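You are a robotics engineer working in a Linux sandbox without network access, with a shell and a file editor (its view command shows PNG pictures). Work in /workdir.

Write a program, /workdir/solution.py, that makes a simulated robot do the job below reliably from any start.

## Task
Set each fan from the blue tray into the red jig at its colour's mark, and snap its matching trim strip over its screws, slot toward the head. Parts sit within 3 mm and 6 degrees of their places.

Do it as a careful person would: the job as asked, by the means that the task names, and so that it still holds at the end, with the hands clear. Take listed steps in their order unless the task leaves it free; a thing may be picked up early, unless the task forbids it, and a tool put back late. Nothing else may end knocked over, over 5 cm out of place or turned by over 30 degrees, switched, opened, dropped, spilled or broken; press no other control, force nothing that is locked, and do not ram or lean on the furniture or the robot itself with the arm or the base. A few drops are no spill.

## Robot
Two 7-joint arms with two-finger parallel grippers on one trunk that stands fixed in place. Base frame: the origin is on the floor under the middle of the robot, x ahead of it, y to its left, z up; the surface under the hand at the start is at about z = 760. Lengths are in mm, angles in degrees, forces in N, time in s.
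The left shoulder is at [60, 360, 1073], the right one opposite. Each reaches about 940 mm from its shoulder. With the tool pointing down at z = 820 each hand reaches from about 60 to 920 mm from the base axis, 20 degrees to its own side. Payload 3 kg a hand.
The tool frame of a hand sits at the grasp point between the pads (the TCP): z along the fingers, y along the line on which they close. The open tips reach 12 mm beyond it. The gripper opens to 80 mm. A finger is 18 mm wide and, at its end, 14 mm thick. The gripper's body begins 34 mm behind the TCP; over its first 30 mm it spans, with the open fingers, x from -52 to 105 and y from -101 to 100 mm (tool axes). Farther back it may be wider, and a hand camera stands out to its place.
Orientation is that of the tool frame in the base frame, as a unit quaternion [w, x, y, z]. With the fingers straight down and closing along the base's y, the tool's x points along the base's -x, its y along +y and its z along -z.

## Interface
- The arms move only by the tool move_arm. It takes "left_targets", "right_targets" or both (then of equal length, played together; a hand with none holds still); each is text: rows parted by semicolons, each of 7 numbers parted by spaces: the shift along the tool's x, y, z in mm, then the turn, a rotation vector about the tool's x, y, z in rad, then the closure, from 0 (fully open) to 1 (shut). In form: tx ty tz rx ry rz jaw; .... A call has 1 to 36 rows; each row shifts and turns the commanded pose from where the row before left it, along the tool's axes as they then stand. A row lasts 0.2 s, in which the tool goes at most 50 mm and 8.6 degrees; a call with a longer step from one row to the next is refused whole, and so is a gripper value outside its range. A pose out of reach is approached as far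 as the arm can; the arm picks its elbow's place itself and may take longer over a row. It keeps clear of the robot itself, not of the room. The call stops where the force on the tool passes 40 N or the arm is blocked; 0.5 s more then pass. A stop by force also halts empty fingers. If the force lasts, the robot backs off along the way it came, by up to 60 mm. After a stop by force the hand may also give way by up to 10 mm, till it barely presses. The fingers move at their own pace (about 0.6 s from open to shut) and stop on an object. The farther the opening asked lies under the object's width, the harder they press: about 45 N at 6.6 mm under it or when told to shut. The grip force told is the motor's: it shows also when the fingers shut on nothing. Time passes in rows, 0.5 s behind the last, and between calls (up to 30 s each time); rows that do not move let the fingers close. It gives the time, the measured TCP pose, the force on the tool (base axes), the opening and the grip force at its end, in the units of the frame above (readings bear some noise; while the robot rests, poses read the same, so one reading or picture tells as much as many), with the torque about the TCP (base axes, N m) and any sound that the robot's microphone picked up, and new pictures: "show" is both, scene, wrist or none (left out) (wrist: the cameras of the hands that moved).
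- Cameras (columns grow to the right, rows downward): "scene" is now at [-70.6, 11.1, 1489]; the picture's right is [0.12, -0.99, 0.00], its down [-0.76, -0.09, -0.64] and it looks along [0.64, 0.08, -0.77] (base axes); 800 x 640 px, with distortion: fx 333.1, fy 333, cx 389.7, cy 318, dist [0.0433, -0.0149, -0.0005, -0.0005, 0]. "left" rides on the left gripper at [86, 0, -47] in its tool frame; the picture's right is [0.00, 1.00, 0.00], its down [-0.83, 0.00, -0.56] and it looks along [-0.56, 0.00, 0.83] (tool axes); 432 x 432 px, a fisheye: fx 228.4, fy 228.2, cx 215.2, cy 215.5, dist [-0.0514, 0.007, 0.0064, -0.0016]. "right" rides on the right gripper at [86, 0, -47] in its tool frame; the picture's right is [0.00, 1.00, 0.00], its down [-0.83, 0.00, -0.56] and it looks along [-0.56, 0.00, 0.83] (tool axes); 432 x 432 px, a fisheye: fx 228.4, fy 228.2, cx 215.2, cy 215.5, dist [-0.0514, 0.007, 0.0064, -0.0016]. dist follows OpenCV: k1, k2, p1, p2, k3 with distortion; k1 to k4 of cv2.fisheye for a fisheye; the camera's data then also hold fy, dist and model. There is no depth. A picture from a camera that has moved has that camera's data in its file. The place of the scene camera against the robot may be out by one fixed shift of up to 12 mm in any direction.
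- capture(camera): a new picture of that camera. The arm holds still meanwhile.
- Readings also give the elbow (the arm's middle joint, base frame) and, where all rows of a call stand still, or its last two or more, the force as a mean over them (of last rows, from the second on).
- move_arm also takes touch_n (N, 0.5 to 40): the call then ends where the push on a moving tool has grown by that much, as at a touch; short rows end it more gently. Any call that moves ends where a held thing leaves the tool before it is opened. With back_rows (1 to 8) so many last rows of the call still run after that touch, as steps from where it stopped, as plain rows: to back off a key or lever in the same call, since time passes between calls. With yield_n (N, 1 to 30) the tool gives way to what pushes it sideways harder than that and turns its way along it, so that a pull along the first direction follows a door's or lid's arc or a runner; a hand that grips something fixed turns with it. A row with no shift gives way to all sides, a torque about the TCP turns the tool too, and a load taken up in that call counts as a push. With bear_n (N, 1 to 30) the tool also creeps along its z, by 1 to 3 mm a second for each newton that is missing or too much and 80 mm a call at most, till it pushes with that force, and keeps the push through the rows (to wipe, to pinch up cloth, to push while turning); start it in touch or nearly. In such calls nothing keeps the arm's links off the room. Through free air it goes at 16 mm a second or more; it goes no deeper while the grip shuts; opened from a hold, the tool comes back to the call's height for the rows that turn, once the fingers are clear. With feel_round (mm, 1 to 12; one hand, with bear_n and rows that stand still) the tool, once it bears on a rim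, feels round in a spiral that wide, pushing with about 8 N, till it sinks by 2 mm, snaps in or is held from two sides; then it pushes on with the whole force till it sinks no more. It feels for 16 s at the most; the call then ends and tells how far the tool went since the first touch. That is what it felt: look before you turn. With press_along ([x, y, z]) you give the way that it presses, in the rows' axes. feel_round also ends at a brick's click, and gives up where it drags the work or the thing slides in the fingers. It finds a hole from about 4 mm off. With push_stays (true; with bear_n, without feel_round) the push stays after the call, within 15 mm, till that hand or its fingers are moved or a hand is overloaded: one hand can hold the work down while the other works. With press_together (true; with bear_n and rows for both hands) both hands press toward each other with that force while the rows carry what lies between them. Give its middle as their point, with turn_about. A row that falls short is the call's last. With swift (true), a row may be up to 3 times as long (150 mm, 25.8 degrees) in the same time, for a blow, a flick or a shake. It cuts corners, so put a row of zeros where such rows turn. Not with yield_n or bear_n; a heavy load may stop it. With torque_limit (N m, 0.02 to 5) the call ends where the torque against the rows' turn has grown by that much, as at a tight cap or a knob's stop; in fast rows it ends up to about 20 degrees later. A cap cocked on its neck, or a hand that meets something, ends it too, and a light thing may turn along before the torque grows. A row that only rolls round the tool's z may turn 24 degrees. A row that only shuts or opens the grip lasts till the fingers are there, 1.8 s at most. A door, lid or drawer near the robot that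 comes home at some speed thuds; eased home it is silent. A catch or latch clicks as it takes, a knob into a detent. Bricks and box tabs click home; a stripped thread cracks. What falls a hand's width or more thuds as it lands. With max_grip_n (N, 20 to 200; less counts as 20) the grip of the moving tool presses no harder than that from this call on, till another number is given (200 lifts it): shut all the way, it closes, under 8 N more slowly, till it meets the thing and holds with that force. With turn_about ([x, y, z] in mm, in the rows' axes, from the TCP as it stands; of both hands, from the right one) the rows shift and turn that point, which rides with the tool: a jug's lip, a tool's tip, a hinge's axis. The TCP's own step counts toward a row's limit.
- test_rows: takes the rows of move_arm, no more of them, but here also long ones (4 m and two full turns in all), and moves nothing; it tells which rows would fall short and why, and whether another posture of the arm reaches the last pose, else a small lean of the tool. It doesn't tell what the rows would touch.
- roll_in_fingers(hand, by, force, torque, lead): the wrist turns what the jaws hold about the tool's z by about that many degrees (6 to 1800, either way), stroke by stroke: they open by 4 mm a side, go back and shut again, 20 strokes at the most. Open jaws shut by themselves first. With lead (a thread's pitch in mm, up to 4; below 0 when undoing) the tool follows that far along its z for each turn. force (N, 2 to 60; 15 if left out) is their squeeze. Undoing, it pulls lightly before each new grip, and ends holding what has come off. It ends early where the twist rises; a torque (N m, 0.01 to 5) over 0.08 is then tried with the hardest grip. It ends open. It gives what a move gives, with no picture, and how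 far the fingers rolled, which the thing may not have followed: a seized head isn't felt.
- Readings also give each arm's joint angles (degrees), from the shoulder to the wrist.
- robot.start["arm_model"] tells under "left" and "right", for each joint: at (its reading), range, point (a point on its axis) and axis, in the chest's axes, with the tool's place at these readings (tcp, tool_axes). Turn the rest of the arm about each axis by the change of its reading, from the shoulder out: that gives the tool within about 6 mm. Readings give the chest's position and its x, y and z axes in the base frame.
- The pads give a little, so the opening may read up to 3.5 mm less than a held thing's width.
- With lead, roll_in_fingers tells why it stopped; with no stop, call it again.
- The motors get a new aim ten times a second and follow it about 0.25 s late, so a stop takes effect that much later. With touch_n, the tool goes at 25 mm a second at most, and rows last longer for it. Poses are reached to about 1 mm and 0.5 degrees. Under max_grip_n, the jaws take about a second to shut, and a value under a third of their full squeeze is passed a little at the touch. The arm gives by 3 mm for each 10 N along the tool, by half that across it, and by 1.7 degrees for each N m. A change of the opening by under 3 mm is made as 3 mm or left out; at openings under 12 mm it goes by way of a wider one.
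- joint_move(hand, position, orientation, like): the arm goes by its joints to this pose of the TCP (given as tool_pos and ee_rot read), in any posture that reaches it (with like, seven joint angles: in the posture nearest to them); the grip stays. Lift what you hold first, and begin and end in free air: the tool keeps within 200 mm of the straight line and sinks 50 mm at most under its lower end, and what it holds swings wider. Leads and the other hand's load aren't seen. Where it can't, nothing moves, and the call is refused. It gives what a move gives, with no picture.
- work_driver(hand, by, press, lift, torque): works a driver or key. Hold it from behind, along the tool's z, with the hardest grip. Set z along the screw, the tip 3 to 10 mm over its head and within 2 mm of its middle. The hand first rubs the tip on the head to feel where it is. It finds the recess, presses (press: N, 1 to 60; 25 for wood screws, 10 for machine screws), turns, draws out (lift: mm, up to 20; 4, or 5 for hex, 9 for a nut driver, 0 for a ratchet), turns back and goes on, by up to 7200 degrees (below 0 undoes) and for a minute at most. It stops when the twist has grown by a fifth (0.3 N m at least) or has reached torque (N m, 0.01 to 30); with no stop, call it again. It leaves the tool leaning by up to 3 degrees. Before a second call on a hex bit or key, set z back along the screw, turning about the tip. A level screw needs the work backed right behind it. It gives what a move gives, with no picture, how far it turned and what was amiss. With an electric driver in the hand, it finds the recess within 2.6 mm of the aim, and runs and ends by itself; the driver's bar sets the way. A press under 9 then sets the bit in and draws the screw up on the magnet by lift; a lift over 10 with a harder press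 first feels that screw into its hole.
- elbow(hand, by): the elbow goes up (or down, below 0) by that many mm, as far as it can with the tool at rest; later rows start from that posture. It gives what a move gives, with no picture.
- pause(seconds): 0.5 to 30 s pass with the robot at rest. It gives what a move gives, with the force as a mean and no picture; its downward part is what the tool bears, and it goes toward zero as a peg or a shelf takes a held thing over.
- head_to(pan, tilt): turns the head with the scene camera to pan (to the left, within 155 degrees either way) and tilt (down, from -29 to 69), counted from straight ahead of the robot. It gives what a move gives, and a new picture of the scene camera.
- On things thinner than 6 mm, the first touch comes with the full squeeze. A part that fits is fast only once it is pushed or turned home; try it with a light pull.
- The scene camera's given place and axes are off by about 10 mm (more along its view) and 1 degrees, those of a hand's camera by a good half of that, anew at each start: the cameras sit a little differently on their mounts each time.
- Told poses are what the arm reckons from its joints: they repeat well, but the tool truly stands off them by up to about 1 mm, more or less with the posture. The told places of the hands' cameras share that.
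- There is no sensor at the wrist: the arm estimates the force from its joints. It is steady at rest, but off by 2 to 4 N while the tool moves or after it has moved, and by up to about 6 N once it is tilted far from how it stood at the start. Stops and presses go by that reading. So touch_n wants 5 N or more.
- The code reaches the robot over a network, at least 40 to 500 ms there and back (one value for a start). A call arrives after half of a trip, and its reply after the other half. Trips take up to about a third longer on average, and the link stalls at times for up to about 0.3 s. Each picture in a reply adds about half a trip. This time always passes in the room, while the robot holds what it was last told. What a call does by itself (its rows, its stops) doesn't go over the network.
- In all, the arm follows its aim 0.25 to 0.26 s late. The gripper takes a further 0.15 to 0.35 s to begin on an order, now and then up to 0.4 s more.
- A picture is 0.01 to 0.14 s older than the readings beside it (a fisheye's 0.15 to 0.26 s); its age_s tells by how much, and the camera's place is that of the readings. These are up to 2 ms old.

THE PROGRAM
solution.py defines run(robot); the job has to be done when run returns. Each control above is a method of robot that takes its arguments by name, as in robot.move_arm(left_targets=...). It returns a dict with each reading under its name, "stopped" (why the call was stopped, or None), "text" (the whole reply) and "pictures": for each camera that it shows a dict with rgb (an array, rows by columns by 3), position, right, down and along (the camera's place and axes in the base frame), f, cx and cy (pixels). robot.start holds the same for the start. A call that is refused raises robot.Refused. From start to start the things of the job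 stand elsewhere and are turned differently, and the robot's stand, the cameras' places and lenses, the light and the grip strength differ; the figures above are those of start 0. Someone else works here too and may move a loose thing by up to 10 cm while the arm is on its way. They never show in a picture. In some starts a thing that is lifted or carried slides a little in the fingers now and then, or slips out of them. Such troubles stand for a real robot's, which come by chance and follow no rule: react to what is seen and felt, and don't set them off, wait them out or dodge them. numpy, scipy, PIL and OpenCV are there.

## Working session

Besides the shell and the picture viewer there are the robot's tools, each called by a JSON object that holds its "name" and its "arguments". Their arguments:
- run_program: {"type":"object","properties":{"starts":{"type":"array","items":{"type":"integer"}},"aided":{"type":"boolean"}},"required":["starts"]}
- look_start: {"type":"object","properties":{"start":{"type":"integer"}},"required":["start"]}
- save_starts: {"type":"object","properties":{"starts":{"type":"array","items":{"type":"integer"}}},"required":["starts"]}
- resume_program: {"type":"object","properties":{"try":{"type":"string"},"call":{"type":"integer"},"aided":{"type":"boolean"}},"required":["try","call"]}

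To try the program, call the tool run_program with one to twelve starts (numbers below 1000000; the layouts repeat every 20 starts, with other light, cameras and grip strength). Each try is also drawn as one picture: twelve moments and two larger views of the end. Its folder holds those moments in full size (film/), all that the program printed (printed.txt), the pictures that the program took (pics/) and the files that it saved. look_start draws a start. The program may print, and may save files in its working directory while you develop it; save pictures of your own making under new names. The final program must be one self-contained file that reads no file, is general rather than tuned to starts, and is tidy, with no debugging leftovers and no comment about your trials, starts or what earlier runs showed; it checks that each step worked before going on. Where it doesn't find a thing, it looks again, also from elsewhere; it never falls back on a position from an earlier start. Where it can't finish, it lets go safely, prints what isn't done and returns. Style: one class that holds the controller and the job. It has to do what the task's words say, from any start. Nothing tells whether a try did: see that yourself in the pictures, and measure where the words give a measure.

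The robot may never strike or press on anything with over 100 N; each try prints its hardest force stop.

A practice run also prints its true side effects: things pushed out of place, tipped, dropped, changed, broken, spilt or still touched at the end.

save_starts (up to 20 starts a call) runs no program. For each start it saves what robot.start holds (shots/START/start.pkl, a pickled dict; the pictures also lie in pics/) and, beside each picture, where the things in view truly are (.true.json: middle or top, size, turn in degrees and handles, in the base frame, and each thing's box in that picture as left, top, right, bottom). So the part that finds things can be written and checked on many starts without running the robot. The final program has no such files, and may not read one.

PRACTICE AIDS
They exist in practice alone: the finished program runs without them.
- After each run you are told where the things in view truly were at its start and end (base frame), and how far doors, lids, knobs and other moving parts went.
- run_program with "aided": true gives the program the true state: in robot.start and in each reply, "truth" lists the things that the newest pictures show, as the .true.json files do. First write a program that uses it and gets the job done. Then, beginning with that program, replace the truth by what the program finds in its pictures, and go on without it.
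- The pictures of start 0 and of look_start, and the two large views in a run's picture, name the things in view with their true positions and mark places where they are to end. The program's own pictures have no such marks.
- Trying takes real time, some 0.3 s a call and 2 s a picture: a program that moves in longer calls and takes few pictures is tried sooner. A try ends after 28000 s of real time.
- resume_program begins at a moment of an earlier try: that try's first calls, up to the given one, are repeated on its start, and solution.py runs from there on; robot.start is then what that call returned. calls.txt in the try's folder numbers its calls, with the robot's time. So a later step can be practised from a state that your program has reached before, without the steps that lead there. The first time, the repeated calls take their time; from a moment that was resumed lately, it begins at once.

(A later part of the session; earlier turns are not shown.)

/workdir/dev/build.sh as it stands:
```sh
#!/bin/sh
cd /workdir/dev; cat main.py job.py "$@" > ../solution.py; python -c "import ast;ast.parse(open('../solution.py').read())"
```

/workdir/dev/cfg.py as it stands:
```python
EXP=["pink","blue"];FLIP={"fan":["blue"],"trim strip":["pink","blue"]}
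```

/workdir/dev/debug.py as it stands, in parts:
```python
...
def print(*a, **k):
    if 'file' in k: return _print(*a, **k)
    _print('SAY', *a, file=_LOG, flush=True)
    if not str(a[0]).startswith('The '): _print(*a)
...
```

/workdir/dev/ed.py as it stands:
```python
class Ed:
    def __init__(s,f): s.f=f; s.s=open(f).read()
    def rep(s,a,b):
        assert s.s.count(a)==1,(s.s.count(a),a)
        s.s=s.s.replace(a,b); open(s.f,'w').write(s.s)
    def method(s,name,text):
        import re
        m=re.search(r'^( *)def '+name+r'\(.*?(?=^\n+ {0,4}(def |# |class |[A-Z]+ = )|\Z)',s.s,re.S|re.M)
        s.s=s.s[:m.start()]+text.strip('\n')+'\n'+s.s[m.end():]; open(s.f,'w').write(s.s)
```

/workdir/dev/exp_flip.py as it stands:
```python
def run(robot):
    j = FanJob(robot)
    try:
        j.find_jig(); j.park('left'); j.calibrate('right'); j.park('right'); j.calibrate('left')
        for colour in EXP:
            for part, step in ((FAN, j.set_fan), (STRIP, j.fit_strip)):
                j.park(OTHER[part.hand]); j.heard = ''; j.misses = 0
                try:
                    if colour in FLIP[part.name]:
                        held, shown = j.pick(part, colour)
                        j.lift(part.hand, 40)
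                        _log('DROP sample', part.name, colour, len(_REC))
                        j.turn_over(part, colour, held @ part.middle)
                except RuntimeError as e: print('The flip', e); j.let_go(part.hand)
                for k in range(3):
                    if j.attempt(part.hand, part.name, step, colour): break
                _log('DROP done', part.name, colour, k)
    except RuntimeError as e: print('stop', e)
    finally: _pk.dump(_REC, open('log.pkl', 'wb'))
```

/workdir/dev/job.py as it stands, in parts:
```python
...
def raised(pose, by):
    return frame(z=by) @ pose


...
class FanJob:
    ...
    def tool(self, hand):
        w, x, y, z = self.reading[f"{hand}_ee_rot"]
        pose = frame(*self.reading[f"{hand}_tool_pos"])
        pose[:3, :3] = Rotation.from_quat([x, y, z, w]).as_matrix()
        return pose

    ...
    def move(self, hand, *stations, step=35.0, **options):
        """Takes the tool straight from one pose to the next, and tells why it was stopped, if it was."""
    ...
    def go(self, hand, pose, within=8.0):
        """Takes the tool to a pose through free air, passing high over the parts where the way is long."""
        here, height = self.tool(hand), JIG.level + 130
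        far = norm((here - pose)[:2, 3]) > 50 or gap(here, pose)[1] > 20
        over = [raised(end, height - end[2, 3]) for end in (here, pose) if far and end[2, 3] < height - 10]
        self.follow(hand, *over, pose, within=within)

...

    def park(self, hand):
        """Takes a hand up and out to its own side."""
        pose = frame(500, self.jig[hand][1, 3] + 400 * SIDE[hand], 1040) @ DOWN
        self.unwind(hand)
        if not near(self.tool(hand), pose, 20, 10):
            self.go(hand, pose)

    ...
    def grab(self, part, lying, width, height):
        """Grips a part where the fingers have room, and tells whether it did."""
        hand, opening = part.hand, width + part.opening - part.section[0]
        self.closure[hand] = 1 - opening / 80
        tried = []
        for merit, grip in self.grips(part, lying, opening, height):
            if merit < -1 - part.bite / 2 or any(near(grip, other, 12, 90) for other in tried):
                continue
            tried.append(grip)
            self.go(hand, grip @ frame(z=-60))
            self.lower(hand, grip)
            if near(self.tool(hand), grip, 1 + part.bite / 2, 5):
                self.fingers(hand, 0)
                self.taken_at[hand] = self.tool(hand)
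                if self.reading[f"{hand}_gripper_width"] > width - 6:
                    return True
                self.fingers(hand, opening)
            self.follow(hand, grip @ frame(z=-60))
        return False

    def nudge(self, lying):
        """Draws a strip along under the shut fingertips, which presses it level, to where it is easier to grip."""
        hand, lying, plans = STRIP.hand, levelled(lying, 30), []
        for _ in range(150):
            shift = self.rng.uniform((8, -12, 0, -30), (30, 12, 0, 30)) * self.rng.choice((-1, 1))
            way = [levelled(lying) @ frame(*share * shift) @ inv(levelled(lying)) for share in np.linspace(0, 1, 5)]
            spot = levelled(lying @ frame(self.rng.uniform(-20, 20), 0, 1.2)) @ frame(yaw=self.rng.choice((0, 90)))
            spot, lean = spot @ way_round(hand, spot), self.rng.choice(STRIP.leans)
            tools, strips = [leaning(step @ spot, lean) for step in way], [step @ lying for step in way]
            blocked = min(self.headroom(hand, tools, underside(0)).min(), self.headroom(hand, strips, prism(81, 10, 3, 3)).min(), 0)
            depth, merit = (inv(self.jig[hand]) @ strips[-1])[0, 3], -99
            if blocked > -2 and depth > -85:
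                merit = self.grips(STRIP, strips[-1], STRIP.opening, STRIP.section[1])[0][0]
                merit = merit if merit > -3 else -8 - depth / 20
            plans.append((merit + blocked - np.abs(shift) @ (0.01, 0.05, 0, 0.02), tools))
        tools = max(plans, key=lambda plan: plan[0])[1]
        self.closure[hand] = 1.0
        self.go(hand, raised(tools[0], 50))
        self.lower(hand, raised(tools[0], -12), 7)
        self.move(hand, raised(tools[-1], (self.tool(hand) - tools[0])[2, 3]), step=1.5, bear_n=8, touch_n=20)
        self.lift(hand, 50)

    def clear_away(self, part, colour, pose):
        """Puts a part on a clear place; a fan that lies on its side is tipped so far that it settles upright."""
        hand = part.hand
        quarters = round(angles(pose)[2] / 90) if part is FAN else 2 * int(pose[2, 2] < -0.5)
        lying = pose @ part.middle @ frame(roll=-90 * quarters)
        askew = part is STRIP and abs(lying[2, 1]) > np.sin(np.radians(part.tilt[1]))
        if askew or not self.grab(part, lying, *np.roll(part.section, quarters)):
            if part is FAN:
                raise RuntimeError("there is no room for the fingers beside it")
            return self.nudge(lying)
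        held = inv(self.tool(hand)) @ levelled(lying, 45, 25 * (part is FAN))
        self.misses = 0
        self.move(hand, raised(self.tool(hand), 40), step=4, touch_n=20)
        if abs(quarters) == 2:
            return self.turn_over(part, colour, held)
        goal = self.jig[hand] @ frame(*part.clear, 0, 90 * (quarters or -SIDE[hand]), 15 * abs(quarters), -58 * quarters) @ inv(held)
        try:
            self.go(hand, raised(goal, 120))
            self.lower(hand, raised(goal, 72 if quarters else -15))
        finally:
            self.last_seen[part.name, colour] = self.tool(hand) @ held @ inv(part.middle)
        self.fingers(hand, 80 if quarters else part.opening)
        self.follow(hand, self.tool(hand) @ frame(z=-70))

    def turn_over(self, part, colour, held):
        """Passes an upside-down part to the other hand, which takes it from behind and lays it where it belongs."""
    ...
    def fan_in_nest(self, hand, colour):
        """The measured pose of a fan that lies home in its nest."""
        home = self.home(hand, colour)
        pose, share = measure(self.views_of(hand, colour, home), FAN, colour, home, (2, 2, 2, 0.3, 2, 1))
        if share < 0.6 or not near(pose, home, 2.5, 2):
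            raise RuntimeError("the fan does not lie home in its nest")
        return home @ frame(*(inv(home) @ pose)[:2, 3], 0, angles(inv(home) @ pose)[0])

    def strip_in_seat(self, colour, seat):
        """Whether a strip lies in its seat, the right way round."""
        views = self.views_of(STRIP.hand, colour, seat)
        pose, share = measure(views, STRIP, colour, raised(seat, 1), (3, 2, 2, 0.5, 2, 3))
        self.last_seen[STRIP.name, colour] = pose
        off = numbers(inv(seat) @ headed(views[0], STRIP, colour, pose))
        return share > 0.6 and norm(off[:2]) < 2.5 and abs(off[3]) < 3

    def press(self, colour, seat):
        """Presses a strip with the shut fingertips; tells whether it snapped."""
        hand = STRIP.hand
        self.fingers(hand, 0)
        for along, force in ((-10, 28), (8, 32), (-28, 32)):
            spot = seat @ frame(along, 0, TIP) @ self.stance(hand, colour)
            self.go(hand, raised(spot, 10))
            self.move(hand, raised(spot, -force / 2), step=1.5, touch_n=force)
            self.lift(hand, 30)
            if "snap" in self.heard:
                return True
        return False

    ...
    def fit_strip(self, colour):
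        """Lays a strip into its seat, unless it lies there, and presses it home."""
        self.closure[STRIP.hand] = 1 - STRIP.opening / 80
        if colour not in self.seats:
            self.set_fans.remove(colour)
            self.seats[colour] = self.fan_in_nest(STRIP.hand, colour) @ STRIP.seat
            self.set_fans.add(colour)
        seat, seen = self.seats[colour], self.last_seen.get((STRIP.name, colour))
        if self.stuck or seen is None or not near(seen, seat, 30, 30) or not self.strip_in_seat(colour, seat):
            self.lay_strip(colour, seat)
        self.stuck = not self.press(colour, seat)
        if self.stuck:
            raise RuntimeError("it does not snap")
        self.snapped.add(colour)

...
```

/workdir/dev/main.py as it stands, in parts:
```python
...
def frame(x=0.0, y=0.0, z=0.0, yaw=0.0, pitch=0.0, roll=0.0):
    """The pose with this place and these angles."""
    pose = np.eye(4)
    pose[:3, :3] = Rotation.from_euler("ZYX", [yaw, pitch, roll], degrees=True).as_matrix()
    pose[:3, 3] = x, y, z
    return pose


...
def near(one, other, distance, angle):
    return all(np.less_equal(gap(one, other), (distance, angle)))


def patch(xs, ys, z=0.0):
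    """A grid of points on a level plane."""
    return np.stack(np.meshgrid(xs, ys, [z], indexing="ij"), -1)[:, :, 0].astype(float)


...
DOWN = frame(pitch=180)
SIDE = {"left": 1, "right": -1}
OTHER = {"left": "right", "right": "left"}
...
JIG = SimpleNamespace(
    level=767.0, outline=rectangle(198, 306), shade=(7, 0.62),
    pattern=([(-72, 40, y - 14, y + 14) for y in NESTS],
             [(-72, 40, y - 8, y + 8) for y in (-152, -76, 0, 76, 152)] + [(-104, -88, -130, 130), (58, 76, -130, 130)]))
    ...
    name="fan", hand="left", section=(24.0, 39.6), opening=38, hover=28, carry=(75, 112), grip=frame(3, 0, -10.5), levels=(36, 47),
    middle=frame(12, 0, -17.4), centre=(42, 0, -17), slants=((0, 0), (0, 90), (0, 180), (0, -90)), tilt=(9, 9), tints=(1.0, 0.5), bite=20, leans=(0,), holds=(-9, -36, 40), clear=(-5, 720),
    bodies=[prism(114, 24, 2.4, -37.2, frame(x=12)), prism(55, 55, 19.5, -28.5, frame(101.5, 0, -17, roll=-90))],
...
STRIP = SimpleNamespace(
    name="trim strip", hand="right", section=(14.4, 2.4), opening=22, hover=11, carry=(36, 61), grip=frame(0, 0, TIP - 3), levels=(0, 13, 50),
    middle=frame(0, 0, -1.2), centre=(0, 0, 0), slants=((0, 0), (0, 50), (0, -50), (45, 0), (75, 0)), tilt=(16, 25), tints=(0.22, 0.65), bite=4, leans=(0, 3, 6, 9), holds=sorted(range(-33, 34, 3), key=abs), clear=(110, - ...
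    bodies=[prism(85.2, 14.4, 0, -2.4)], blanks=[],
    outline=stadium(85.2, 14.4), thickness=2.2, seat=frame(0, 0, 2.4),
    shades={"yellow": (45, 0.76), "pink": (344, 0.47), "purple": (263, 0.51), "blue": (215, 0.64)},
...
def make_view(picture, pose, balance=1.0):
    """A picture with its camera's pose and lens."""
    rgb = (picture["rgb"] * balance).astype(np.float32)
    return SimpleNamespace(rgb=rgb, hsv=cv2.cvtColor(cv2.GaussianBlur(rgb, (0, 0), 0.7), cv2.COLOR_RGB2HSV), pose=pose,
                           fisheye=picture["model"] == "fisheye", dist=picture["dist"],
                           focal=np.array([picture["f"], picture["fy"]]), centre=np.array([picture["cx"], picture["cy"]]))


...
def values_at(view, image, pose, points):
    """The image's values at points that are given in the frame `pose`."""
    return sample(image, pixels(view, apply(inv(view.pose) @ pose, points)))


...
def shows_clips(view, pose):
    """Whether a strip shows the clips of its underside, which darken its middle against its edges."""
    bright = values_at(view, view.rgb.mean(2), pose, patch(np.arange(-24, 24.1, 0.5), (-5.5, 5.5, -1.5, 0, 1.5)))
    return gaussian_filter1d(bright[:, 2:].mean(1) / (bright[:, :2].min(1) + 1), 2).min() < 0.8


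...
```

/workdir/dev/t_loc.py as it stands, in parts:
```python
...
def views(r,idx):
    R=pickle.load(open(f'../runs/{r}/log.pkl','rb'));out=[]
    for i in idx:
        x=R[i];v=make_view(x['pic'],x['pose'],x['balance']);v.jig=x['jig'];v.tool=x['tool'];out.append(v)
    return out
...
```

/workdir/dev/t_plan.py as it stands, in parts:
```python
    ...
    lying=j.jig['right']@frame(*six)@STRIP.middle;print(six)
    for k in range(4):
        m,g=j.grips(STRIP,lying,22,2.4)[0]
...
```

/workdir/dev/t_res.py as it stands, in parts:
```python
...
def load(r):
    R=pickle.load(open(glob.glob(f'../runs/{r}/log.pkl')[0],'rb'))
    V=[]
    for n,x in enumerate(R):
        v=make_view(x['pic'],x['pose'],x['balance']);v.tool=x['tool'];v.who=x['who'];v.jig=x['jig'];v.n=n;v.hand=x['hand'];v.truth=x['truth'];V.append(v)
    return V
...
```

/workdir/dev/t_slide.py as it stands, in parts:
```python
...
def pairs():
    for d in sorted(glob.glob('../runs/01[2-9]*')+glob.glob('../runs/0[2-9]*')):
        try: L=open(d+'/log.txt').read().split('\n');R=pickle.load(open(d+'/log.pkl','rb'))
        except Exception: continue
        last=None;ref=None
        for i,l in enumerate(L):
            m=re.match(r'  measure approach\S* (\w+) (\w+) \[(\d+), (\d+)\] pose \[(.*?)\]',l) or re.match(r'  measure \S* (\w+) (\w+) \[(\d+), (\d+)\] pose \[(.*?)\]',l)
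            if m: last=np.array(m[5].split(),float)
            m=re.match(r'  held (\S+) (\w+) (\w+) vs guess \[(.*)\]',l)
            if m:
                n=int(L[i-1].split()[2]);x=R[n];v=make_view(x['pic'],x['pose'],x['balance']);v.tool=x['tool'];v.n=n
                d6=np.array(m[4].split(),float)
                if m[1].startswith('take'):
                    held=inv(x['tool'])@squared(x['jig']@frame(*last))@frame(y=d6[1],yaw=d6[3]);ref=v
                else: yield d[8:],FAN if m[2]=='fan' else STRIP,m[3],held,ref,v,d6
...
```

```bash
cd /workdir/dev; for s in 60 62; do sed -n '/DROP sample/,$p' ../runs/023_start$s/log.txt | cut -c1-260 | head -32; done
```

```text
DROP sample trim strip pink 21
#59 t=139.5 r  [ -0.4  -0.3 200.5] F=[2.8, -2.6, 3.0] w=13.3 err [-0.4 -0.3  0.5 -0.3 -0.6  0.2]   q=[9, 19, 13, 134, 107, 77, -65]
#60 t=142.8 l  [ 25.7  87.2 199.2] F=[0.3, -1.0, 0.5] w=35.0 err [ 1.5  0.3 -1.6  0.3  0.5  0.4]   q=[34, 21, -26, 134, 102, 93, -61]
#61 t=147.2 l turn_over [ 23.   16.9 200.6] F=[1.2, 0.8, 1.0] w=35.0 err [-0.7  0.  -0.2  0.2 -0.4 -0.3]   q=[37, 22, -20, 131, 110, 88, -61]
#62 t=149.3 l fingers<turn_over [ 23.1  17.  200.5] F=[1.2, 0.5, 1.3] w=13.3    q=[37, 22, -20, 131, 110, 88, -61]
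#63 t=151.3 r fingers<turn_over [ -0.7  -0.3 200.7] F=[2.7, -2.1, 2.7] w=34.6    q=[9, 19, 13, 133, 106, 77, -65]
#64 t=153.4 r turn_over [  -1.  -200.1  199.7] F=[2.7, -1.1, 1.6] w=34.6 err [-1.   0.2 -1.   0.  -0.  -0. ]   q=[-6, 16, 0, 138, 84, 93, -65]
#65 t=156.6 r  [  -1.6 -400.8  273.2] F=[2.6, 0.1, -1.7] w=34.6 err [ 0.8 -0.8  0.1  0.1  0.2  0.3]   q=[-13, -16, 7, 141, 3, 55, -7]
#66 t=160.5 l  [ -2.  114.5  85.1] F=[-0.1, -2.7, 1.6] w=13.3 err [ 0.3  0.5  0.4 -0.2  0.2 -0.1]   q=[62, 18, -31, 136, 18, 30, 16]
#67 t=162.8 l let_go [ -1.4 113.6  61.5] F=[0.9, -1.3, 1.2] w=13.3 err [ 0.9 -0.4  9.8 -0.2  0.2 -0.1] stopped in row 8 (left hand): the force on the tool changed by as much  q=[59, 21, -28, 135, 22, 28, 13]
#68 t=164.8 l fingers<let_go<turn_over [ -1.4 113.5  61.5] F=[0.6, -1.4, 0.9] w=23.6    q=[59, 21, -28, 135, 22, 28, 13]
#69 t=166.5 l let_go<turn_over [ -2.2 113.9 129.8] F=[0.5, -2.4, -1.7] w=23.6 err [-0.8  0.4 -0.1 -0.  -0.   0. ]   q=[64, 11, -34, 136, 11, 35, 21]
#70 t=169.3 l  [ -4.6 399.4 274.4] F=[0.8, -3.6, 0.2] w=23.6 err [-1.8 -0.5  1.4  0.1 -0.1  0.1]   q=[45, -25, -48, 140, -22, 58, 12]
#71 t=170.4 l unwind<unwind [ -4.4 399.1 274.4] F=[0.8, -3.5, 0.2] w=23.6 err [ 0.2 -0.3  0.   0.   0.   0.1]   q=[45, -25, -48, 140, -22, 58, 12]
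SAY The unwind left [45, -25, -48, 140, -22, 58, 12] [12, -16, 10, 144, 3, 51, 19] None
#72 t=174.9 l  [ -2.6 400.  272.7] F=[0.4, -1.1, 0.2] w=23.6 err [ 0.2  0.1 -0.3 -0.   0.  -0.1]   q=[1, -16, -6, 141, -2, 55, -4]
#73 t=179.3 r  [  9.1 113.3 112.6] F=[-0.3, -1.3, -0.6] w=22.4 err [ 0.4 -0.7  0.3 -0.1 -0.1  0.2]   q=[23, 35, 26, 103, -20, 47, 59]
#74 picture 21 views_of<fan_in_nest<fit_strip
#75 t=181.9 r  [-26.2 114.5  79.1] F=[0.5, -0.7, 0.1] w=22.4 err [ 0.1  0.5 -0.2 -0.1 -0.1 -0.3]   q=[25, 35, 25, 108, -22, 42, 63]
#76 picture 22 views_of<fan_in_nest<fit_strip
  measure fan_in_nest<fit_strip fan pink [21, 22] pose [-23.39 110.54  48.3   -1.14   2.57  -0.04] vs guess [ 2.91 -3.46  1.   -1.14  2.57 -0.04] 0.46
SAY The trim strip: the fan does not lie home in its nest.
#77 t=184.7 r let_go [-26.5 114.2 129.9] F=[1.3, -1.3, -1.9] w=22.4 err [-0.5 -0.2 -0.2 -0.  -0.   0. ]   q=[24, 30, 27, 108, -18, 47, 61]
DROP sample trim strip pink 21
#59 t=138.5 r  [ -0.8   0.1 200. ] F=[0.8, 0.5, 2.0] w=13.4 err [-0.8  0.1  0.   0.4  0.3  0.1]   q=[-22, 38, 32, 109, 81, 72, -52]
#60 t=141.7 l  [ 23.2  87.2 200.2] F=[3.3, 0.1, -4.4] w=35.0 err [ 0.9  0.4 -0.3  0.1  0.1  0.1]   q=[15, 39, 2, 99, 102, 77, -49]
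#61 t=146.2 l turn_over [ 22.8  17.  200. ] F=[3.9, 0.2, -2.9] w=35.0 err [-0.4  0.2 -0.2  0.2  0.1 -0.4]   q=[19, 43, 5, 93, 105, 72, -48]
#62 t=148.2 l fingers<turn_over [ 23.   17.1 199.8] F=[3.6, 0.8, -3.4] w=13.7    q=[19, 43, 5, 92, 105, 72, -48]
#63 t=150.2 r fingers<turn_over [ -0.8   0.2 199.9] F=[0.9, 0.0, 3.2] w=34.2    q=[-22, 38, 32, 109, 81, 72, -52]
#64 t=152.3 r turn_over [  -0.2 -199.5  199.9] F=[-0.5, -0.3, 2.0] w=34.2 err [-0.7  0.3 -0.1  0.   0.   0. ]   q=[-35, 38, 23, 106, 68, 90, -49]
#65 t=155.5 r  [-152.7 -399.7  271.3] F=[2.1, 0.8, 1.3] w=34.2 err [ 0.2  0.5 -0.8  0.1 -0.1  0.1]   q=[-33, -13, 15, 138, 4, 55, -21]
#66 t=159.3 l  [ -2.8 114.1  85.2] F=[-0.3, 0.4, -2.6] w=13.7 err [-0.6  0.2  0.5  0.5 -0.2 -0.1]   q=[54, 43, -28, 94, 25, 49, 16]
#67 t=161.8 l let_go [ -2.5 114.6  61.8] F=[-0.4, 2.5, -2.6] w=13.7 err [-0.3  0.6 10.1  0.1 -0.1  0.3] stopped in row 9 (left hand): the force on the tool changed by as much  q=[53, 45, -27, 94, 25, 47, 16]
#68 t=163.8 l fingers<let_go<turn_over [ -2.5 114.6  61.9] F=[-0.2, 2.0, -2.9] w=23.5    q=[53, 45, -27, 94, 25, 47, 16]
#69 t=165.5 l let_go<turn_over [ -2.  114.  129.3] F=[0.5, 1.4, -2.4] w=23.5 err [ 0.4 -0.5 -0.2 -0.1  0.   0. ]   q=[54, 39, -29, 94, 22, 53, 18]
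#70 t=168.6 l  [-151.9  400.4  273.8] F=[0.3, 1.5, -2.6] w=23.5 err [ 1.3  1.2  0.6 -0.1  0.   0. ]   q=[51, -21, -42, 140, -16, 57, 20]
#71 t=169.7 l unwind<unwind [-151.9  400.3  273.8] F=[0.5, 1.8, -2.5] w=23.5 err [ 0.  -0.1  0.   0.  -0.   0. ]   q=[51, -21, -42, 140, -16, 57, 20]
SAY The unwind left [51, -21, -42, 140, -16, 57, 20] [24, 14, 1, 109, 0, 58, 25] None
#72 t=174.2 l  [-153.7  399.1  273.3] F=[-0.3, -0.2, -1.4] w=23.5 err [-0.5 -0.1  0.1  0.   0.1  0. ]   q=[15, -16, -7, 141, -2, 55, 10]
#73 t=178.6 r  [  8.3 114.  112.5] F=[1.4, 0.7, 0.2] w=22.4 err [-0.4  0.   0.2  0.1  0.   0.2]   q=[10, 44, 28, 87, -23, 54, 44]
#74 picture 21 views_of<fan_in_nest<fit_strip
#75 t=181.2 r  [-26.2 114.   79.2] F=[0.5, 0.4, -0.7] w=22.4 err [ 0.1 -0.  -0.1 -0.4 -0.1 -0.3]   q=[10, 43, 28, 95, -26, 48, 49]
#76 picture 22 views_of<fan_in_nest<fit_strip
  measure fan_in_nest<fit_strip fan pink [21, 22] pose [-23.8  117.16  48.85   0.47   3.13   0.03] vs guess [2.5  3.16 1.55 0.47 3.13 0.03] 0.47
SAY The trim strip: the fan does not lie home in its nest.
#77 t=184.0 r let_go [-26.5 113.9 128.8] F=[1.2, 0.5, -0.8] w=22.4 err [-0.3  0.  -0.7 -0.1 -0.   0. ]   q=[8, 38, 30, 96, -23, 53, 47]
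```

```bash
cd /workdir/dev; grep -n -E 'passed|SAY' ../runs/023_start60/log.txt | cut -c1-260; grep -c . ../runs/023_start60/calls.txt; grep -i -E 'stop' ../runs/023_start60/calls.txt | cut -c1-200 | head; sed -n '/DROP sample/,$p' ../runs/023_start60/log.txt | cut -c1-260 | sed -n 24,45p
```

```text
36:#25 t=65.8 l calibrate [72.4 75.8 11.7] F=[-1.3, -1.0, 1.5] w=9.9 err [ 0.2  0.  36.1 -0.   0.   0. ] stopped in row 32 (left hand): the force on the tool passed its limit   q=[20, 35, 8, 117, -10, 28, 35]
96:SAY The unwind left [45, -25, -48, 140, -22, 58, 12] [12, -16, 10, 144, 3, 51, 19] None
103:SAY The trim strip: the fan does not lie home in its nest.
102
```

```bash
cd /workdir/dev; sed -n 22,38p ../runs/023_start60/log.txt | cut -c1-330; grep -h ' calibrate \[' ../runs/02[23]*/log.txt | cut -c1-170; sed -n 36,42p ../runs/023_start60/calls.txt | cut -c1-300
```

```text
#16 picture 5 calibrate
  camera left 1 [ 85.44   0.86 -45.27] jig [504.53   8.35 768.75   0.27  -0.02   0.01] 1.0
#17 t=44.4 l  [ -0.7  -0.  119.8] F=[1.3, -0.7, 1.1] w=0.0 err [-0.7 -0.  -0.2 -0.3 -0.2  0. ]   q=[31, 18, 8, 124, -4, 38, 111]
#18 picture 6 calibrate
  camera left 2 [ 87.43  -6.9  -45.68] jig [502.42   0.46 769.08   0.16  -0.     0.01] 1.0
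#19 t=48.5 l  [ 10.4 109.9 129.9] F=[-1.2, -2.8, 0.0] w=0.0 err [ 0.4 -0.1 -0.1 -0.   0.1 -0.2]   q=[14, 11, 14, 134, -4, 36, 32]
#20 picture 7 calibrate
  camera left 3 [ 87.39  -6.82 -45.26] jig [502.59   0.48 768.6   -0.04  -0.     0.02] 1.0
#21 t=52.5 l  [ -0.1  -0.4 119.4] F=[-1.7, -1.7, 0.7] w=0.0 err [-0.1 -0.4 -0.6 -0.  -0.1  0.1]   q=[14, 21, 25, 123, -14, 39, -21]
#22 picture 8 calibrate
  camera left 4 [ 87.4   -6.71 -44.87] jig [502.64   0.46 768.04  -0.03  -0.01  -0.03] 1.0
#23 t=57.4 l  [72.1 75.8 54.9] F=[0.1, -0.5, 1.5] w=0.0 err [ 0.1 -0.2 -0.1 -0.1  0.  -0.1]   q=[19, 29, 10, 119, -8, 33, 34]
#24 picture 9 calibrate
  camera left 5 [ 87.44  -6.79 -44.4 ] jig [502.67   0.47 767.58  -0.01  -0.    -0.03] 1.0
#25 t=65.8 l calibrate [72.4 75.8 11.7] F=[-1.3, -1.0, 1.5] w=9.9 err [ 0.2  0.  36.1 -0.   0.   0. ] stopped in row 32 (left hand): the force on the tool passed its limit   q=[20, 35, 8, 117, -10, 28, 35]
#26 t=67.6 l lift [ 72.2  76.3 111.8] F=[1.8, -1.3, -0.3] w=0.0 err [-0.2  0.5  0.1  0.  -0.1 -0. ]   q=[18, 22, 11, 119, -6, 39, 33]
  camera left 5 [ 87.44  -6.79 -44.  ] jig [502.67   0.47 767.2   -0.01   0.    -0.03] 1.0
#12 t=32.0 r calibrate [ 72.2 -76.2  15.5] F=[0.8, -1.3, -0.4] w=0.0 err [ 0.  -0.1 40.  -0.  -0.2  0.1] stopped in row 30 (right hand): the force on the tool changed by 
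#25 t=66.6 l calibrate [72.3 75.5 12.9] F=[-0.6, -0.7, 2.5] w=0.0 err [ 0.8 -0.1 36.1 -0.  -0.  -0. ] stopped in row 32 (left hand): the force on the tool changed by as m
#12 t=32.8 r calibrate [ 71.9 -76.3  14.2] F=[-1.4, 1.4, -0.7] w=0.0 err [ 0.  -0.6 39.3  0.  -0.   0. ] stopped in row 31 (right hand): the force on the tool changed by 
#25 t=69.8 l calibrate [72.  75.7 11. ] F=[0.7, 0.8, 1.2] w=0.0 err [-0.2  0.  34.7 -0.   0.   0. ] stopped in row 33 (left hand): the force on the tool changed by as muc
#12 t=31.1 r calibrate [ 72.  -76.4   9.7] F=[0.3, -0.4, 0.5] w=0.0 err [ 0.1 -0.1 36.8 -0.   0.   0.1] stopped in row 32 (right hand): the force on the tool changed by a
#25 t=66.3 l calibrate [72.3 74.9  9.4] F=[1.5, -0.5, -1.1] w=0.0 err [-0.1 -0.4 35.7  0.1  0.   0. ] stopped in row 33 (left hand): the force on the tool changed by as m
#12 t=29.5 r calibrate [ 71.7 -76.   16.2] F=[0.9, -0.6, 1.6] w=0.0 err [-0.3  0.5 40.9  0.  -0.  -0. ] stopped in row 30 (right hand): the force on the tool changed by a
#25 t=62.7 l calibrate [71.8 75.3 11.9] F=[0.4, -0.2, -1.4] w=0.0 err [-0.2 -0.4 35.8 -0.  -0.   0.1] stopped in row 33 (left hand): the force on the tool changed by as m
#12 t=33.3 r calibrate [ 72.6 -76.3  15.9] F=[-2.5, 0.1, 0.4] w=0.0 err [ 0.2 -0.4 39.1  0.  -0.  -0.1] stopped in row 30 (right hand): the force on the tool changed by a
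#25 t=71.5 l calibrate [72.5 76.1 14.7] F=[0.1, -1.2, -0.5] w=0.0 err [ 0.3  0.4 40.2 -0.  -0.   0.1] stopped in row 31 (left hand): the force on the tool changed by as m
#12 t=32.0 r calibrate [ 72.8 -76.1  11.1] F=[0.3, -0.2, 0.7] w=0.0 err [ 0.1  0.4 35.7 -0.  -0.   0. ] stopped in row 33 (right hand): the force on the tool changed by a
#25 t=68.6 l calibrate [72.6 75.6 17.6] F=[-2.3, 0.1, 0.6] w=0.0 err [-0.1 -0.3 43.2 -0.   0.   0. ] stopped in row 28 (left hand): the force on the tool changed by as mu
#12 t=31.7 r calibrate [ 72.4 -76.   12.7] F=[0.9, -0.8, 0.0] w=0.0 err [ 0.5 -0.5 38.6  0.   0.  -0. ] stopped in row 31 (right hand): the force on the tool changed by a
#25 t=65.8 l calibrate [72.4 75.8 11.7] F=[-1.3, -1.0, 1.5] w=9.9 err [ 0.2  0.  36.1 -0.   0.   0. ] stopped in row 32 (left hand): the force on the tool passed its limi
#12 t=30.3 r calibrate [ 72.2 -76.7  11.4] F=[1.3, -0.4, 1.3] w=0.0 err [ 0.  -0.6 37.  -0.  -0.  -0. ] stopped in row 32 (right hand): the force on the tool changed by a
#25 t=64.9 l calibrate [72.4 75.4 12.5] F=[0.2, 0.0, -3.2] w=0.0 err [ 0.5 -0.9 36.8 -0.   0.1  0. ] stopped in row 33 (left hand): the force on the tool changed by as mu
36 67.6 s move_arm
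37 70.6 s move_arm
38 71.8 s pause
39 71.9 s capture
40 73.9 s move_arm
41 75.0 s pause
42 75.2 s capture
```

```bash
cd /workdir/dev; python - <<'E'
from ed import Ed
e=Ed('exp_flip.py')
e.rep('''                    if colour in FLIP[part.name]:
''','''                    if colour in FLIP[part.name]:
                        if part is STRIP: j.seats[colour] = j.fan_in_nest('right', colour) @ STRIP.seat
''')
e.rep("for k in range(3):","for k in range(4):")
E
./build.sh debug.py cfg.py exp_flip.py
```

```text
(no output)
```

{"name": "run_program", "arguments": {"starts": [60,62], "aided": true}}

```text
start 60: the program ran to its end; ended at 1087 s after 627 calls; force stops 0; side effects: none; picture: runs/024_start60/film.png
truly, at the start (base frame, mm): pink tray fan middle [502.0, 347.0, 789.0], turned 1.0 degrees; blue tray fan middle [499.0, 495.0, 789.0], turned 1.0 degrees; yellow tray fan middle [504.0, 273.0, 789.0], turned 1.0 degrees; purple tray fan middle [500.0, 421.0, 789.0], turned 1.0 degrees; pink trim strip middle [495.0, -253.0, 777.0], turned 0.0 degrees; blue trim strip middle [495.0, -341.0, 777.0], turned 0.0 degrees; yellow trim strip middle [495.0, -209.0, 777.0], turned 0.0 degrees; purple trim strip middle [495.0, -297.0, 777.0], turned 0.0 degrees; carton flap middle [777.0, -110.0, 950.0], turned to -0.0 degrees (shut 0.0, open 150.0); fan carton middle [780.0, -110.0, 855.0], turned -90.0 degrees; batch card middle [720.0, -270.0, 760.0], turned -90.0 degrees; trim strip middle [715.0, 315.0, 801.0], turned 0.0 degrees; carton flap middle [832.0, 0.0, 979.0], turned to 125.0 degrees (shut 0.0, open 150.0); finished hand fan middle [726.0, 315.0, 783.0], turned 0.0 degrees; fan carton middle [780.0, 0.0, 855.0],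 turned -90.0 degrees; trim strip middle [715.0, 140.0, 801.0], turned 0.0 degrees
truly, at the end (base frame, mm): pink tray fan middle [519.0, 114.0, 797.0], turned 0.0 degrees; blue tray fan middle [518.0, 38.0, 797.0], turned 0.0 degrees; yellow tray fan middle [504.0, 273.0, 789.0], turned 1.0 degrees; purple tray fan middle [500.0, 421.0, 789.0], turned 1.0 degrees; pink trim strip middle [478.0, 114.0, 813.0], turned 0.0 degrees; blue trim strip middle [477.0, 38.0, 813.0], turned 0.0 degrees; yellow trim strip middle [495.0, -209.0, 777.0], turned 0.0 degrees; purple trim strip middle [495.0, -297.0, 777.0], turned 0.0 degrees; trim strip middle [715.0, 140.0, 801.0], turned 0.0 degrees; fan tray middle [502.0, 384.0, 767.0], turned -89.0 degrees; finished hand fan middle [726.0, 140.0, 783.0], turned 0.0 degrees; fan carton middle [780.0, 0.0, 855.0], turned -90.0 degrees; trim strip middle [715.0, 315.0, 801.0], turned 0.0 degrees; fan carton middle [780.0, -110.0, 855.0], turned -90.0 degrees; finished hand fan middle [726.0, 315.0, 783.0], turned 0.0 degrees; carton flap middle [777.0, -110.0, 950.0], turned to -0.0 degrees (shut 0.0, open 150.0)
truly, parts that move: carton flap turns from 0 (shut) to 150 (open) degrees: -0 at the start, -0 to -0 on the way, -0 at the end; carton flap turns from 0 (shut) to 150 (open) degrees: 125 at the start, 125 to 125 on the way, 125 at the end; carton flap turns from 0 (shut) to 150 (open) degrees: -0 at the start, -0 to 125 on the way, -0 at the end; top pedestal drawer slides from 0 (shut) to 455 (open) mm: 0 at the start, 0 to 0 on the way, 0 at the end; fan head turns from 0 (shut) to 80 (open) degrees: 0 at the start, 0 to 0 on the way, 0 at the end; fan impeller turns from 0 (shut) to 360 (open) degrees: 0 at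 the start, 0 to 0 on the way, 0 at the end; fan head turns from 0 (shut) to 80 (open) degrees: 0 at the start, 0 to 0 on the way, 0 at the end; fan head turns from 0 (shut) to 80 (open) degrees: 0 at the start, 0 to 0 on the way, 0 at the end

start 62: the program crashed; ended at 411 s after 238 calls; force stops 1, the hardest at 40 N; side effects: none; picture: runs/024_start62/film.png
truly, at the start (base frame, mm): pink tray fan middle [649.0, 214.0, 789.0], turned -9.0 degrees; blue tray fan middle [672.0, 360.0, 789.0], turned -9.0 degrees; yellow tray fan middle [637.0, 141.0, 789.0], turned -9.0 degrees; purple tray fan middle [660.0, 287.0, 789.0], turned -9.0 degrees; pink trim strip middle [645.0, -353.0, 777.0], turned 0.0 degrees; blue trim strip middle [645.0, -441.0, 777.0], turned 0.0 degrees; yellow trim strip middle [645.0, -309.0, 777.0], turned 0.0 degrees; purple trim strip middle [645.0, -397.0, 777.0], turned 0.0 degrees; fan tray middle [656.0, 251.0, 767.0], turned -99.0 degrees; trim strip middle [865.0, 215.0, 801.0], turned 0.0 degrees; carton flap middle [927.0, -210.0, 950.0], turned to -0.0 degrees (shut 0.0, open 150.0); trim strip middle [865.0, 40.0, 801.0], turned 0.0 degrees; finished hand fan middle [876.0, 215.0, 783.0], turned 0.0 degrees; finished hand fan middle [876.0, 40.0, 783.0], turned 0.0 degrees; fan carton middle [930.0, -210.0, 855.0], turned -90.0 degrees; batch card middle [870.0, -370.0, 760.0], turned -90.0 degrees
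truly, at the end (base frame, mm): pink tray fan middle [668.0, 14.0, 797.0], turned 0.0 degrees; blue tray fan middle [672.0, 360.0, 789.0], turned -9.0 degrees; yellow tray fan middle [637.0, 141.0, 789.0], turned -9.0 degrees; purple tray fan middle [660.0, 287.0, 789.0], turned -9.0 degrees; pink trim strip middle [626.0, 14.0, 814.0], turned 0.0 degrees; blue trim strip middle [645.0, -441.0, 777.0], turned 0.0 degrees; yellow trim strip middle [645.0, -309.0, 777.0], turned 0.0 degrees; purple trim strip middle [645.0, -397.0, 777.0], turned 0.0 degrees; trim strip middle [865.0, 40.0, 801.0], turned 0.0 degrees; fan tray middle [656.0, 251.0, 767.0], turned -99.0 degrees; finished hand fan middle [876.0, 40.0, 783.0], turned 0.0 degrees; trim strip middle [865.0, 215.0, 801.0], turned 0.0 degrees; fan carton middle [930.0, -100.0, 855.0], turned -90.0 degrees; finished hand fan middle [876.0, 215.0, 783.0], turned 0.0 degrees; fan head middle [964.0, 40.0, 788.0], turned to 0.0 degrees (shut 0.0, open 80.0); fan carton middle [930.0, -210.0, 855.0], turned -90.0 degrees
truly, parts that move: carton flap turns from 0 (shut) to 150 (open) degrees: -0 at the start, -0 to 125 on the way, -0 at the end; carton flap turns from 0 (shut) to 150 (open) degrees: -0 at the start, -0 to -0 on the way, -0 at the end; carton flap turns from 0 (shut) to 150 (open) degrees: 125 at the start, 125 to 125 on the way, 125 at the end; fan head turns from 0 (shut) to 80 (open) degrees: 0 at the start, 0 to 0 on the way, 0 at the end; top pedestal drawer slides from 0 (shut) to 455 (open) mm: 0 at the start, 0 to 0 on the way, 0 at the end; fan impeller turns from 0 (shut) to 360 (open) degrees: 0 at the start, 0 to 0 on the way, 0 at the end; fan head turns from 0 (shut) to 80 (open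) degrees: 0 at the start, 0 to 0 on the way, 0 at the end; fan head turns from 0 (shut) to 80 (open) degrees: 0 at the start, 0 to 0 on the way, 0 at the end
Traceback (most recent call last):
  File "solution.py", line 1111, in run
    if j.attempt(part.hand, part.name, step, colour): break
       ~~~~~~~~~^^^^^^^^^^^^^^^^^^^^^^^^^^^^^^^^^^^^
  File "solution.py", line 968, in attempt
    self.park(OTHER[hand])
    ~~~~~~~~~^^^^^^^^^^^^^
  File "solution.py", line 547, in park
    self.unwind(hand)
    ~~~~~~~~~~~^^^^^^
  File "solution.py", line 1081, in unwind
    q = s.reading[hand + '_joint angles']; _Base.unwind(s, hand)
                                           ~~~~~~~~~~~~^^^^^^^^^
  File "solution.py", line 541, in unwind
    self.reading = self.robot.joint_move(hand=hand, position=apply(self.jig[hand], (-40, 200 * SIDE[hand], 250)).tolist(),
                   ~~~~~~~~~~~~~~~~~~~~~^^^^^^^^^^^^^^^^^^^^^^^^^^^^^^^^^^^^^^^^^^^^^^^^^^^^^^^^^^^^^^^^^^^^^^^^^^^^^^^^^^
Refused: it found no way there; nothing moved
```

```bash
cd /workdir/dev; python dg.py '024*' v
```

```text
== 024_start60
      take w=23.9
DROP done fan pink 0
      take w=13.3
DROP sample strip pink 23
      turn_over w=13.7
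      turn_over w=34.6
  unwind left [41, -23, -45, 141, -19, 58, 10] [12, -16, 9, 144, 3, 51, 
  strip: it does not snap.
    id 28 -25 114 51 0 0 0
      nudge -14 115 67 F 2 -1 1 stop
      nudge -41 114 62 F 3 -2 2 
    id 34 -27 114 51 0 0 -2
      nudge -18 114 67 F 3 -1 2 stop
      nudge -45 110 62 F 9 -1 8 
    id 40 -27 113 52 -3 0 -14
      grab w=11.0
      turn_over w=13.3
      turn_over w=33.8
  unwind right [-89, 85, 78, 146, 8, 35, -19] [12, -16, 9, 144, 4, 51, 1
    id 48 -25 114 52 0 1 3
      take w=13.3
DROP done strip pink 1
      take w=23.9
DROP sample fan blue 61
      turn_over w=23.9
      turn_over w=44.1
  unwind right [36, -21, -40, 141, -16, 57, 7] [13, -16, 9, 144, 3, 51, 
    id 64 -24 37 12 0 -1 178
      grab w=23.9
      turn_over w=23.9
      turn_over w=44.1
    id 70 -26 38 47 0 0 -1
      take w=23.9
DROP done fan blue 0
      take w=13.3
DROP sample strip blue 85
      turn_over w=13.7
      turn_over w=34.6
  unwind right [34, 21, -42, 138, 91, 104, -64] [13, -16, 8, 144, 3, 51,
  strip: it does not snap.
    id 90 -26 38 50 0 0 0
      nudge -7 38 67 F 2 -2 0 stop
      nudge -33 41 66 F 7 -3 9 
    id 96 -28 39 51 0 0 2
      nudge -44 39 62 F 0 -2 0 stop
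      nudge -48 38 64 F 6 -3 1 stop
    id 102 -23 35 52 -6 -1 -14
      grab w=13.3
      turn_over w=13.3
      turn_over w=34.6
  unwind right [-81, 55, 76, 142, 50, 50, -48] [13, -16, 9, 144, 3, 51, 
    id 110 -26 38 52 -1 1 3
      take -27 38 62 F 0 -2 2 stop
  strip: something is in the fingers' way.
  unwind left [46, -24, -48, 140, -21, 59, 11] [12, -16, 9, 144, 3, 51, 
    id 118 -26 38 51 -1 0 2
      take -27 38 62 F -1 -1 0 stop
  strip: something is in the fingers' way.
    id 126 -26 38 52 -1 0 -1
      grab w=13.3
    id 132 110 -274 0 90 0 1
      take w=13.3
DROP done strip blue 3
== 024_start62
      take w=23.8
DROP done fan pink 0
      take w=13.4
DROP sample strip pink 23
      turn_over w=13.4
      turn_over w=34.2
  unwind left [52, -21, -42, 140, -17, 58, 21] [24, 14, 1, 109, 0, 58, 2
  strip: it does not snap.
    id 28 -25 115 51 0 0 1
      nudge -14 116 66 F 0 0 1 stop
      nudge -41 115 62 F 2 0 4 
    id 34 -27 114 51 0 0 1
      nudge -28 114 66 F 0 0 1 stop
      nudge -43 112 64 F 5 1 0 stop
    id 40 -34 114 52 -1 2 -1
      grab w=13.4
      turn_over w=13.4
      turn_over w=34.7
  unwind right [-75, 81, 76, 110, 14, 58, -20] [1, 5, 5, 121, -1, 54, 6]
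    id 48 -26 114 52 0 0 0
      take w=13.4
  strip: stopped in row 2 (right hand): the held thing left the tool.
```

```bash
cd /workdir/dev; grep -n -B3 -A1 -E 'passed' ../runs/024_start62/log.txt | cut -c1-250; tail -12 ../runs/024_start62/log.txt | cut -c1-250; cat > t_clips.py <<'E'
from main import *
import pickle,glob,sys,re
for d in sorted(glob.glob('../runs/02[24]_*')):
    R=pickle.load(open(d+'/log.pkl','rb'));out=[]
    for l in open(d+'/log.txt'):
        m=re.match(r'  measure (strip_in_seat\S*) strip (\w+) \[(\d+), (\d+)\] pose \[(.*?)\]',l)
        if m:
            res=[]
            for n in (int(m[3]),int(m[4])):
                r=R[n];v=make_view(r['pic'],r['pose'],r['balance']);pose=r['jig']@frame(*map(float,m[5].split()))
                b=values_at(v,v.rgb.mean(2),pose,patch(np.arange(-24,24.1,0.5),(-5.5,5.5,-1.5,0,1.5)))
                res.append(round(float(gaussian_filter1d(b[:,2:].mean(1)/(b[:,:2].min(1)+1),2).min()),2))
            out.append(f'{m[2][:2]}{res}')
    print(d[8:],*out)
E
python t_clips.py
```

```text
113-#86 t=204.6 r press<fit_strip [-17.1 114.9  66.3] F=[0.9, 0.5, 3.7] w=0.0 err [ 0.9  0.6 20.6 -0.2  0.  -0.1] stopped in row 16 (right hand): the force on the tool changed by as mu  q=[8, 46, 30, 93, -29, 49, 50]
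114-#87 t=205.8 r lift [-17.9 113.7  95.6] F=[1.0, 0.8, -1.1] w=0.0 err [-0.8 -1.1 -0.7 -0.  -0.   0. ]   q=[7, 43, 31, 94, -27, 51, 49]
115-#88 t=207.1 r  [-54.5 115.   71.5] F=[1.2, 1.2, 1.1] w=0.0 err [-0.5  0.5 -0.2 -0.2  0.  -0.1]   q=[7, 41, 30, 101, -28, 45, 52]
116:#89 t=210.1 r press<fit_strip [-53.3 116.2  66.3] F=[1.6, 2.1, 1.7] w=0.0 err [ 0.7  1.7 20.6  0.5 -0.2  0.6] stopped in row 12 (right hand): the force on the tool passed its limit  q=[8, 42, 30, 101, -28, 44, 52]
117-#90 t=211.3 r lift [-53.5 115.6  96.4] F=[1.2, -0.3, 0.8] w=0.0 err [-0.2 -0.6  0.1 -0.   0.  -0. ]   q=[6, 38, 32, 102, -26, 47, 51]
#172 t=398.6 r approach [-25.7 113.6 117.5] F=[1.5, 0.5, -2.3] w=21.6 err [ 0.1 -0.4  0.2 -0.  -0.1  0. ]   q=[26, 35, 8, 97, -7, 47, 38]
#173 t=401.9 r approach [-25.9 114.   72.4] F=[0.9, -0.5, 1.3] w=21.6 err [-0.1 -0.1  0.1  0.1 -0.1  0.1]   q=[27, 39, 8, 97, -8, 43, 38]
#174 picture 52 approach<pick<lay_strip<fit_strip
  measure approach<pick<lay_strip<fit_strip strip pink [51, 52] pose [-25.84 114.65  51.75  -0.19   0.6    0.64] vs guess [-0.17  0.48  2.44 -0.17  1.65  0.53] 0.79
#175 t=404.6 r take [-25.4 114.6  61.4] F=[-0.2, 0.5, 4.1] w=21.6 err [ 0.3 -0.   0.7 -0.3 -0.  -0. ]   q=[26, 41, 8, 95, -7, 44, 38]
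#176 t=406.6 r fingers<take<pick<lay_strip [-26.1 114.4  61.7] F=[0.4, 0.4, 3.8] w=13.4    q=[26, 41, 8, 96, -7, 44, 38]
#177 picture 53 in_hand<in_hand<take<pick
  held take<pick<lay_strip<fit_strip strip pink vs guess [ 0.21  0.3  -0.25 -0.29 -0.45 -0.02]
#178 t=408.8 r carry [-26.2 114.6  81.7] F=[0.6, 0.9, -1.4] w=0.0 err [-10.8  69.   35.6 -90.5   0.   -0.6] stopped in row 2 (right hand): the held thing left the tool; the comma  q=[26, 39, 8, 96, -7, 46, 38]
SAY The trim strip: stopped in row 2 (right hand): the held thing left the tool.
#179 t=410.2 r let_go [-27.  114.9 129.7] F=[1.1, 0.2, 0.2] w=0.0 err [-0.8  0.4  0.2 -0.  -0.   0.1]   q=[26, 34, 9, 96, -6, 51, 38]
#180 t=411.2 l unwind<unwind [-152.9  399.9  272.4] F=[1.4, 2.0, -1.2] w=23.5 err [ 0.  0.  0.  0. -0.  0.]   q=[52, -21, -43, 140, -17, 57, 21]
022_start60 pi[0.98, 1.02] bl[0.99, 1.02] ye[0.98, 1.04] pu[0.99, 1.03] pu[1.0, 0.98] ye[1.0, 0.97] bl[1.01, 0.99] pi[1.0, 0.97]
022_start61 pi[0.99, 1.01] bl[0.98, 1.02] ye[0.98, 1.0] pu[0.99, 1.02] pu[1.02, 0.99] ye[1.0, 0.98] bl[1.02, 0.98] pi[1.01, 0.98]
022_start62 pi[0.99, 1.01] bl[0.98, 1.02] ye[0.99, 1.0] pu[1.0, 1.01] pu[1.0, 0.99] ye[1.02, 0.99] bl[1.01, 1.01] pi[1.0, 1.0]
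022_start63 pi[0.99, 1.01] bl[0.97, 1.03] ye[0.99, 1.04] pu[0.99, 1.03] pu[1.01, 0.96] ye[1.03, 0.97] bl[1.02, 0.98] pi[1.01, 0.97]
022_start64 pi[0.99, 1.01] bl[0.99, 0.98] ye[1.0, 1.0] pu[1.0, 1.01] pu[1.01, 1.02] ye[1.01, 1.02] bl[1.01, 0.98] pi[1.0, 1.02]
022_start65 pi[0.99, 0.99] bl[0.97, 1.0] ye[0.98, 1.01] pu[0.99, 1.02] pu[1.01, 0.97] ye[1.02, 0.96] bl[1.02, 0.97] pi[1.01, 0.98]
024_start60 pi[0.73, 0.59] pi[1.0, 1.02] bl[0.7, 0.59] bl[0.98, 1.01]
024_start62 pi[0.7, 0.63]
```

```bash
cd /workdir/dev; python - <<'E'
from ed import Ed
e=Ed('job.py')
e.method('unwind','''
    def parked(self, hand):
        """The pose of a hand that waits high up at its own side."""
        return frame(500, self.jig[hand][1, 3] + 400 * SIDE[hand], 1040) @ DOWN

    def unwind(self, hand):
        """Brings an arm whose shoulder has wound itself up back to the posture that it started in."""
        joints = f"{hand}_joint angles"
        if any(np.abs(self.reading[joints][1:3]) > (72, 36)):
            self.move(hand, raised(self.tool(hand), max(JIG.level + 200 - self.tool(hand)[2, 3], 0)))
            with suppress(self.robot.Refused):
                self.reading = self.robot.joint_move(hand=hand, position=self.parked(hand)[:3, 3].tolist(),
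                                                     orientation=[0, 0, 1, 0], like=list(self.robot.start[joints]))
''')
e.method('park','''
    def park(self, hand):
        self.unwind(hand)
        if not near(self.tool(hand), self.parked(hand), 20, 10):
            self.go(hand, self.parked(hand))
''')
e.rep('''        self.park(OTHER[hand])
        try:
            self.unwind(hand)
''','''        try:
            self.park(OTHER[hand])
            self.unwind(hand)
''')
e.rep('''        return share > 0.6 and norm(off[:2]) < 2.5 and abs(off[3]) < 3
''','''        return share > 0.6 and norm(off[:2]) < 2.5 and abs(off[3]) < 3 and not shows_clips(views[1], pose)
''')
e.rep('''        """Whether a strip lies in its seat, the right way round."""''','''        """Whether a strip lies in its seat, the right way up and round."""''')
e.rep('((-10, 28), (8, 32), (-28, 32))','((-10, 28), (8, 30), (-28, 30))')
e.rep('''        if self.stuck or seen is None or not near(seen, seat, 30, 30) or not self.strip_in_seat(colour, seat):
''','''        stuck, self.stuck = self.stuck, False
        if stuck or seen is None or not near(seen, seat, 30, 30) or not self.strip_in_seat(colour, seat):
''')
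e.rep('''        if abs(quarters) == 2:
            return self.turn_over(part, colour, held)
''','''        if abs(quarters) == 2:
            self.turn_over(part, colour, held)
            raise RuntimeError("it lay upside down and had to be turned over")
''')
e.rep("if merit < -1 - part.bite / 2 or any(","if merit < -part.slack or any(")
e.rep("merit = merit if merit > -3 else","merit = merit if merit > -3 else")
m=Ed('main.py')
m.rep("bite=20,","bite=20, slack=11,")
m.rep("bite=4,","bite=4, slack=4.5,")
E
python - <<'E'
import re
s=open('/workdir/dev/job.py').read()
i=s.index('def parked');print(s[i-200:i+1300])
E
echo 'DROP={"fan":0.5,"trim strip":0.6}; DROP_SEED=11' > cfg.py; ./build.sh debug.py cfg.py drops.py
```

```text
elf.robot.capture(camera=hand)["pictures"][hand]
        view = make_view(picture, self.tool(hand) @ self.mount[hand], self.balance[hand])
        view.tool = self.tool(hand)
        return view

    def parked(self, hand):
        """The pose of a hand that waits high up at its own side."""
        return frame(500, self.jig[hand][1, 3] + 400 * SIDE[hand], 1040) @ DOWN

    def unwind(self, hand):
        """Brings an arm whose shoulder has wound itself up back to the posture that it started in."""
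        joints = f"{hand}_joint angles"
        if any(np.abs(self.reading[joints][1:3]) > (72, 36)):
            self.move(hand, raised(self.tool(hand), max(JIG.level + 200 - self.tool(hand)[2, 3], 0)))
            with suppress(self.robot.Refused):
                self.reading = self.robot.joint_move(hand=hand, position=self.parked(hand)[:3, 3].tolist(),
                                                     orientation=[0, 0, 1, 0], like=list(self.robot.start[joints]))

    def park(self, hand):
        self.unwind(hand)
        if not near(self.tool(hand), self.parked(hand), 20, 10):
            self.go(hand, self.parked(hand))

    # The jig

    def find_jig(self):
        """Finds the jig roughly with the scene camera."""
        picture = self.robot.start["pictures"]["scene"]
        for pan in (0, 30, -30, None):
            view = make_view(picture, camera_pose(picture))
            score, pose = search(view, likeness(view, JIG.shade), JIG.pattern, (550, 0, JIG.level + 13)
```

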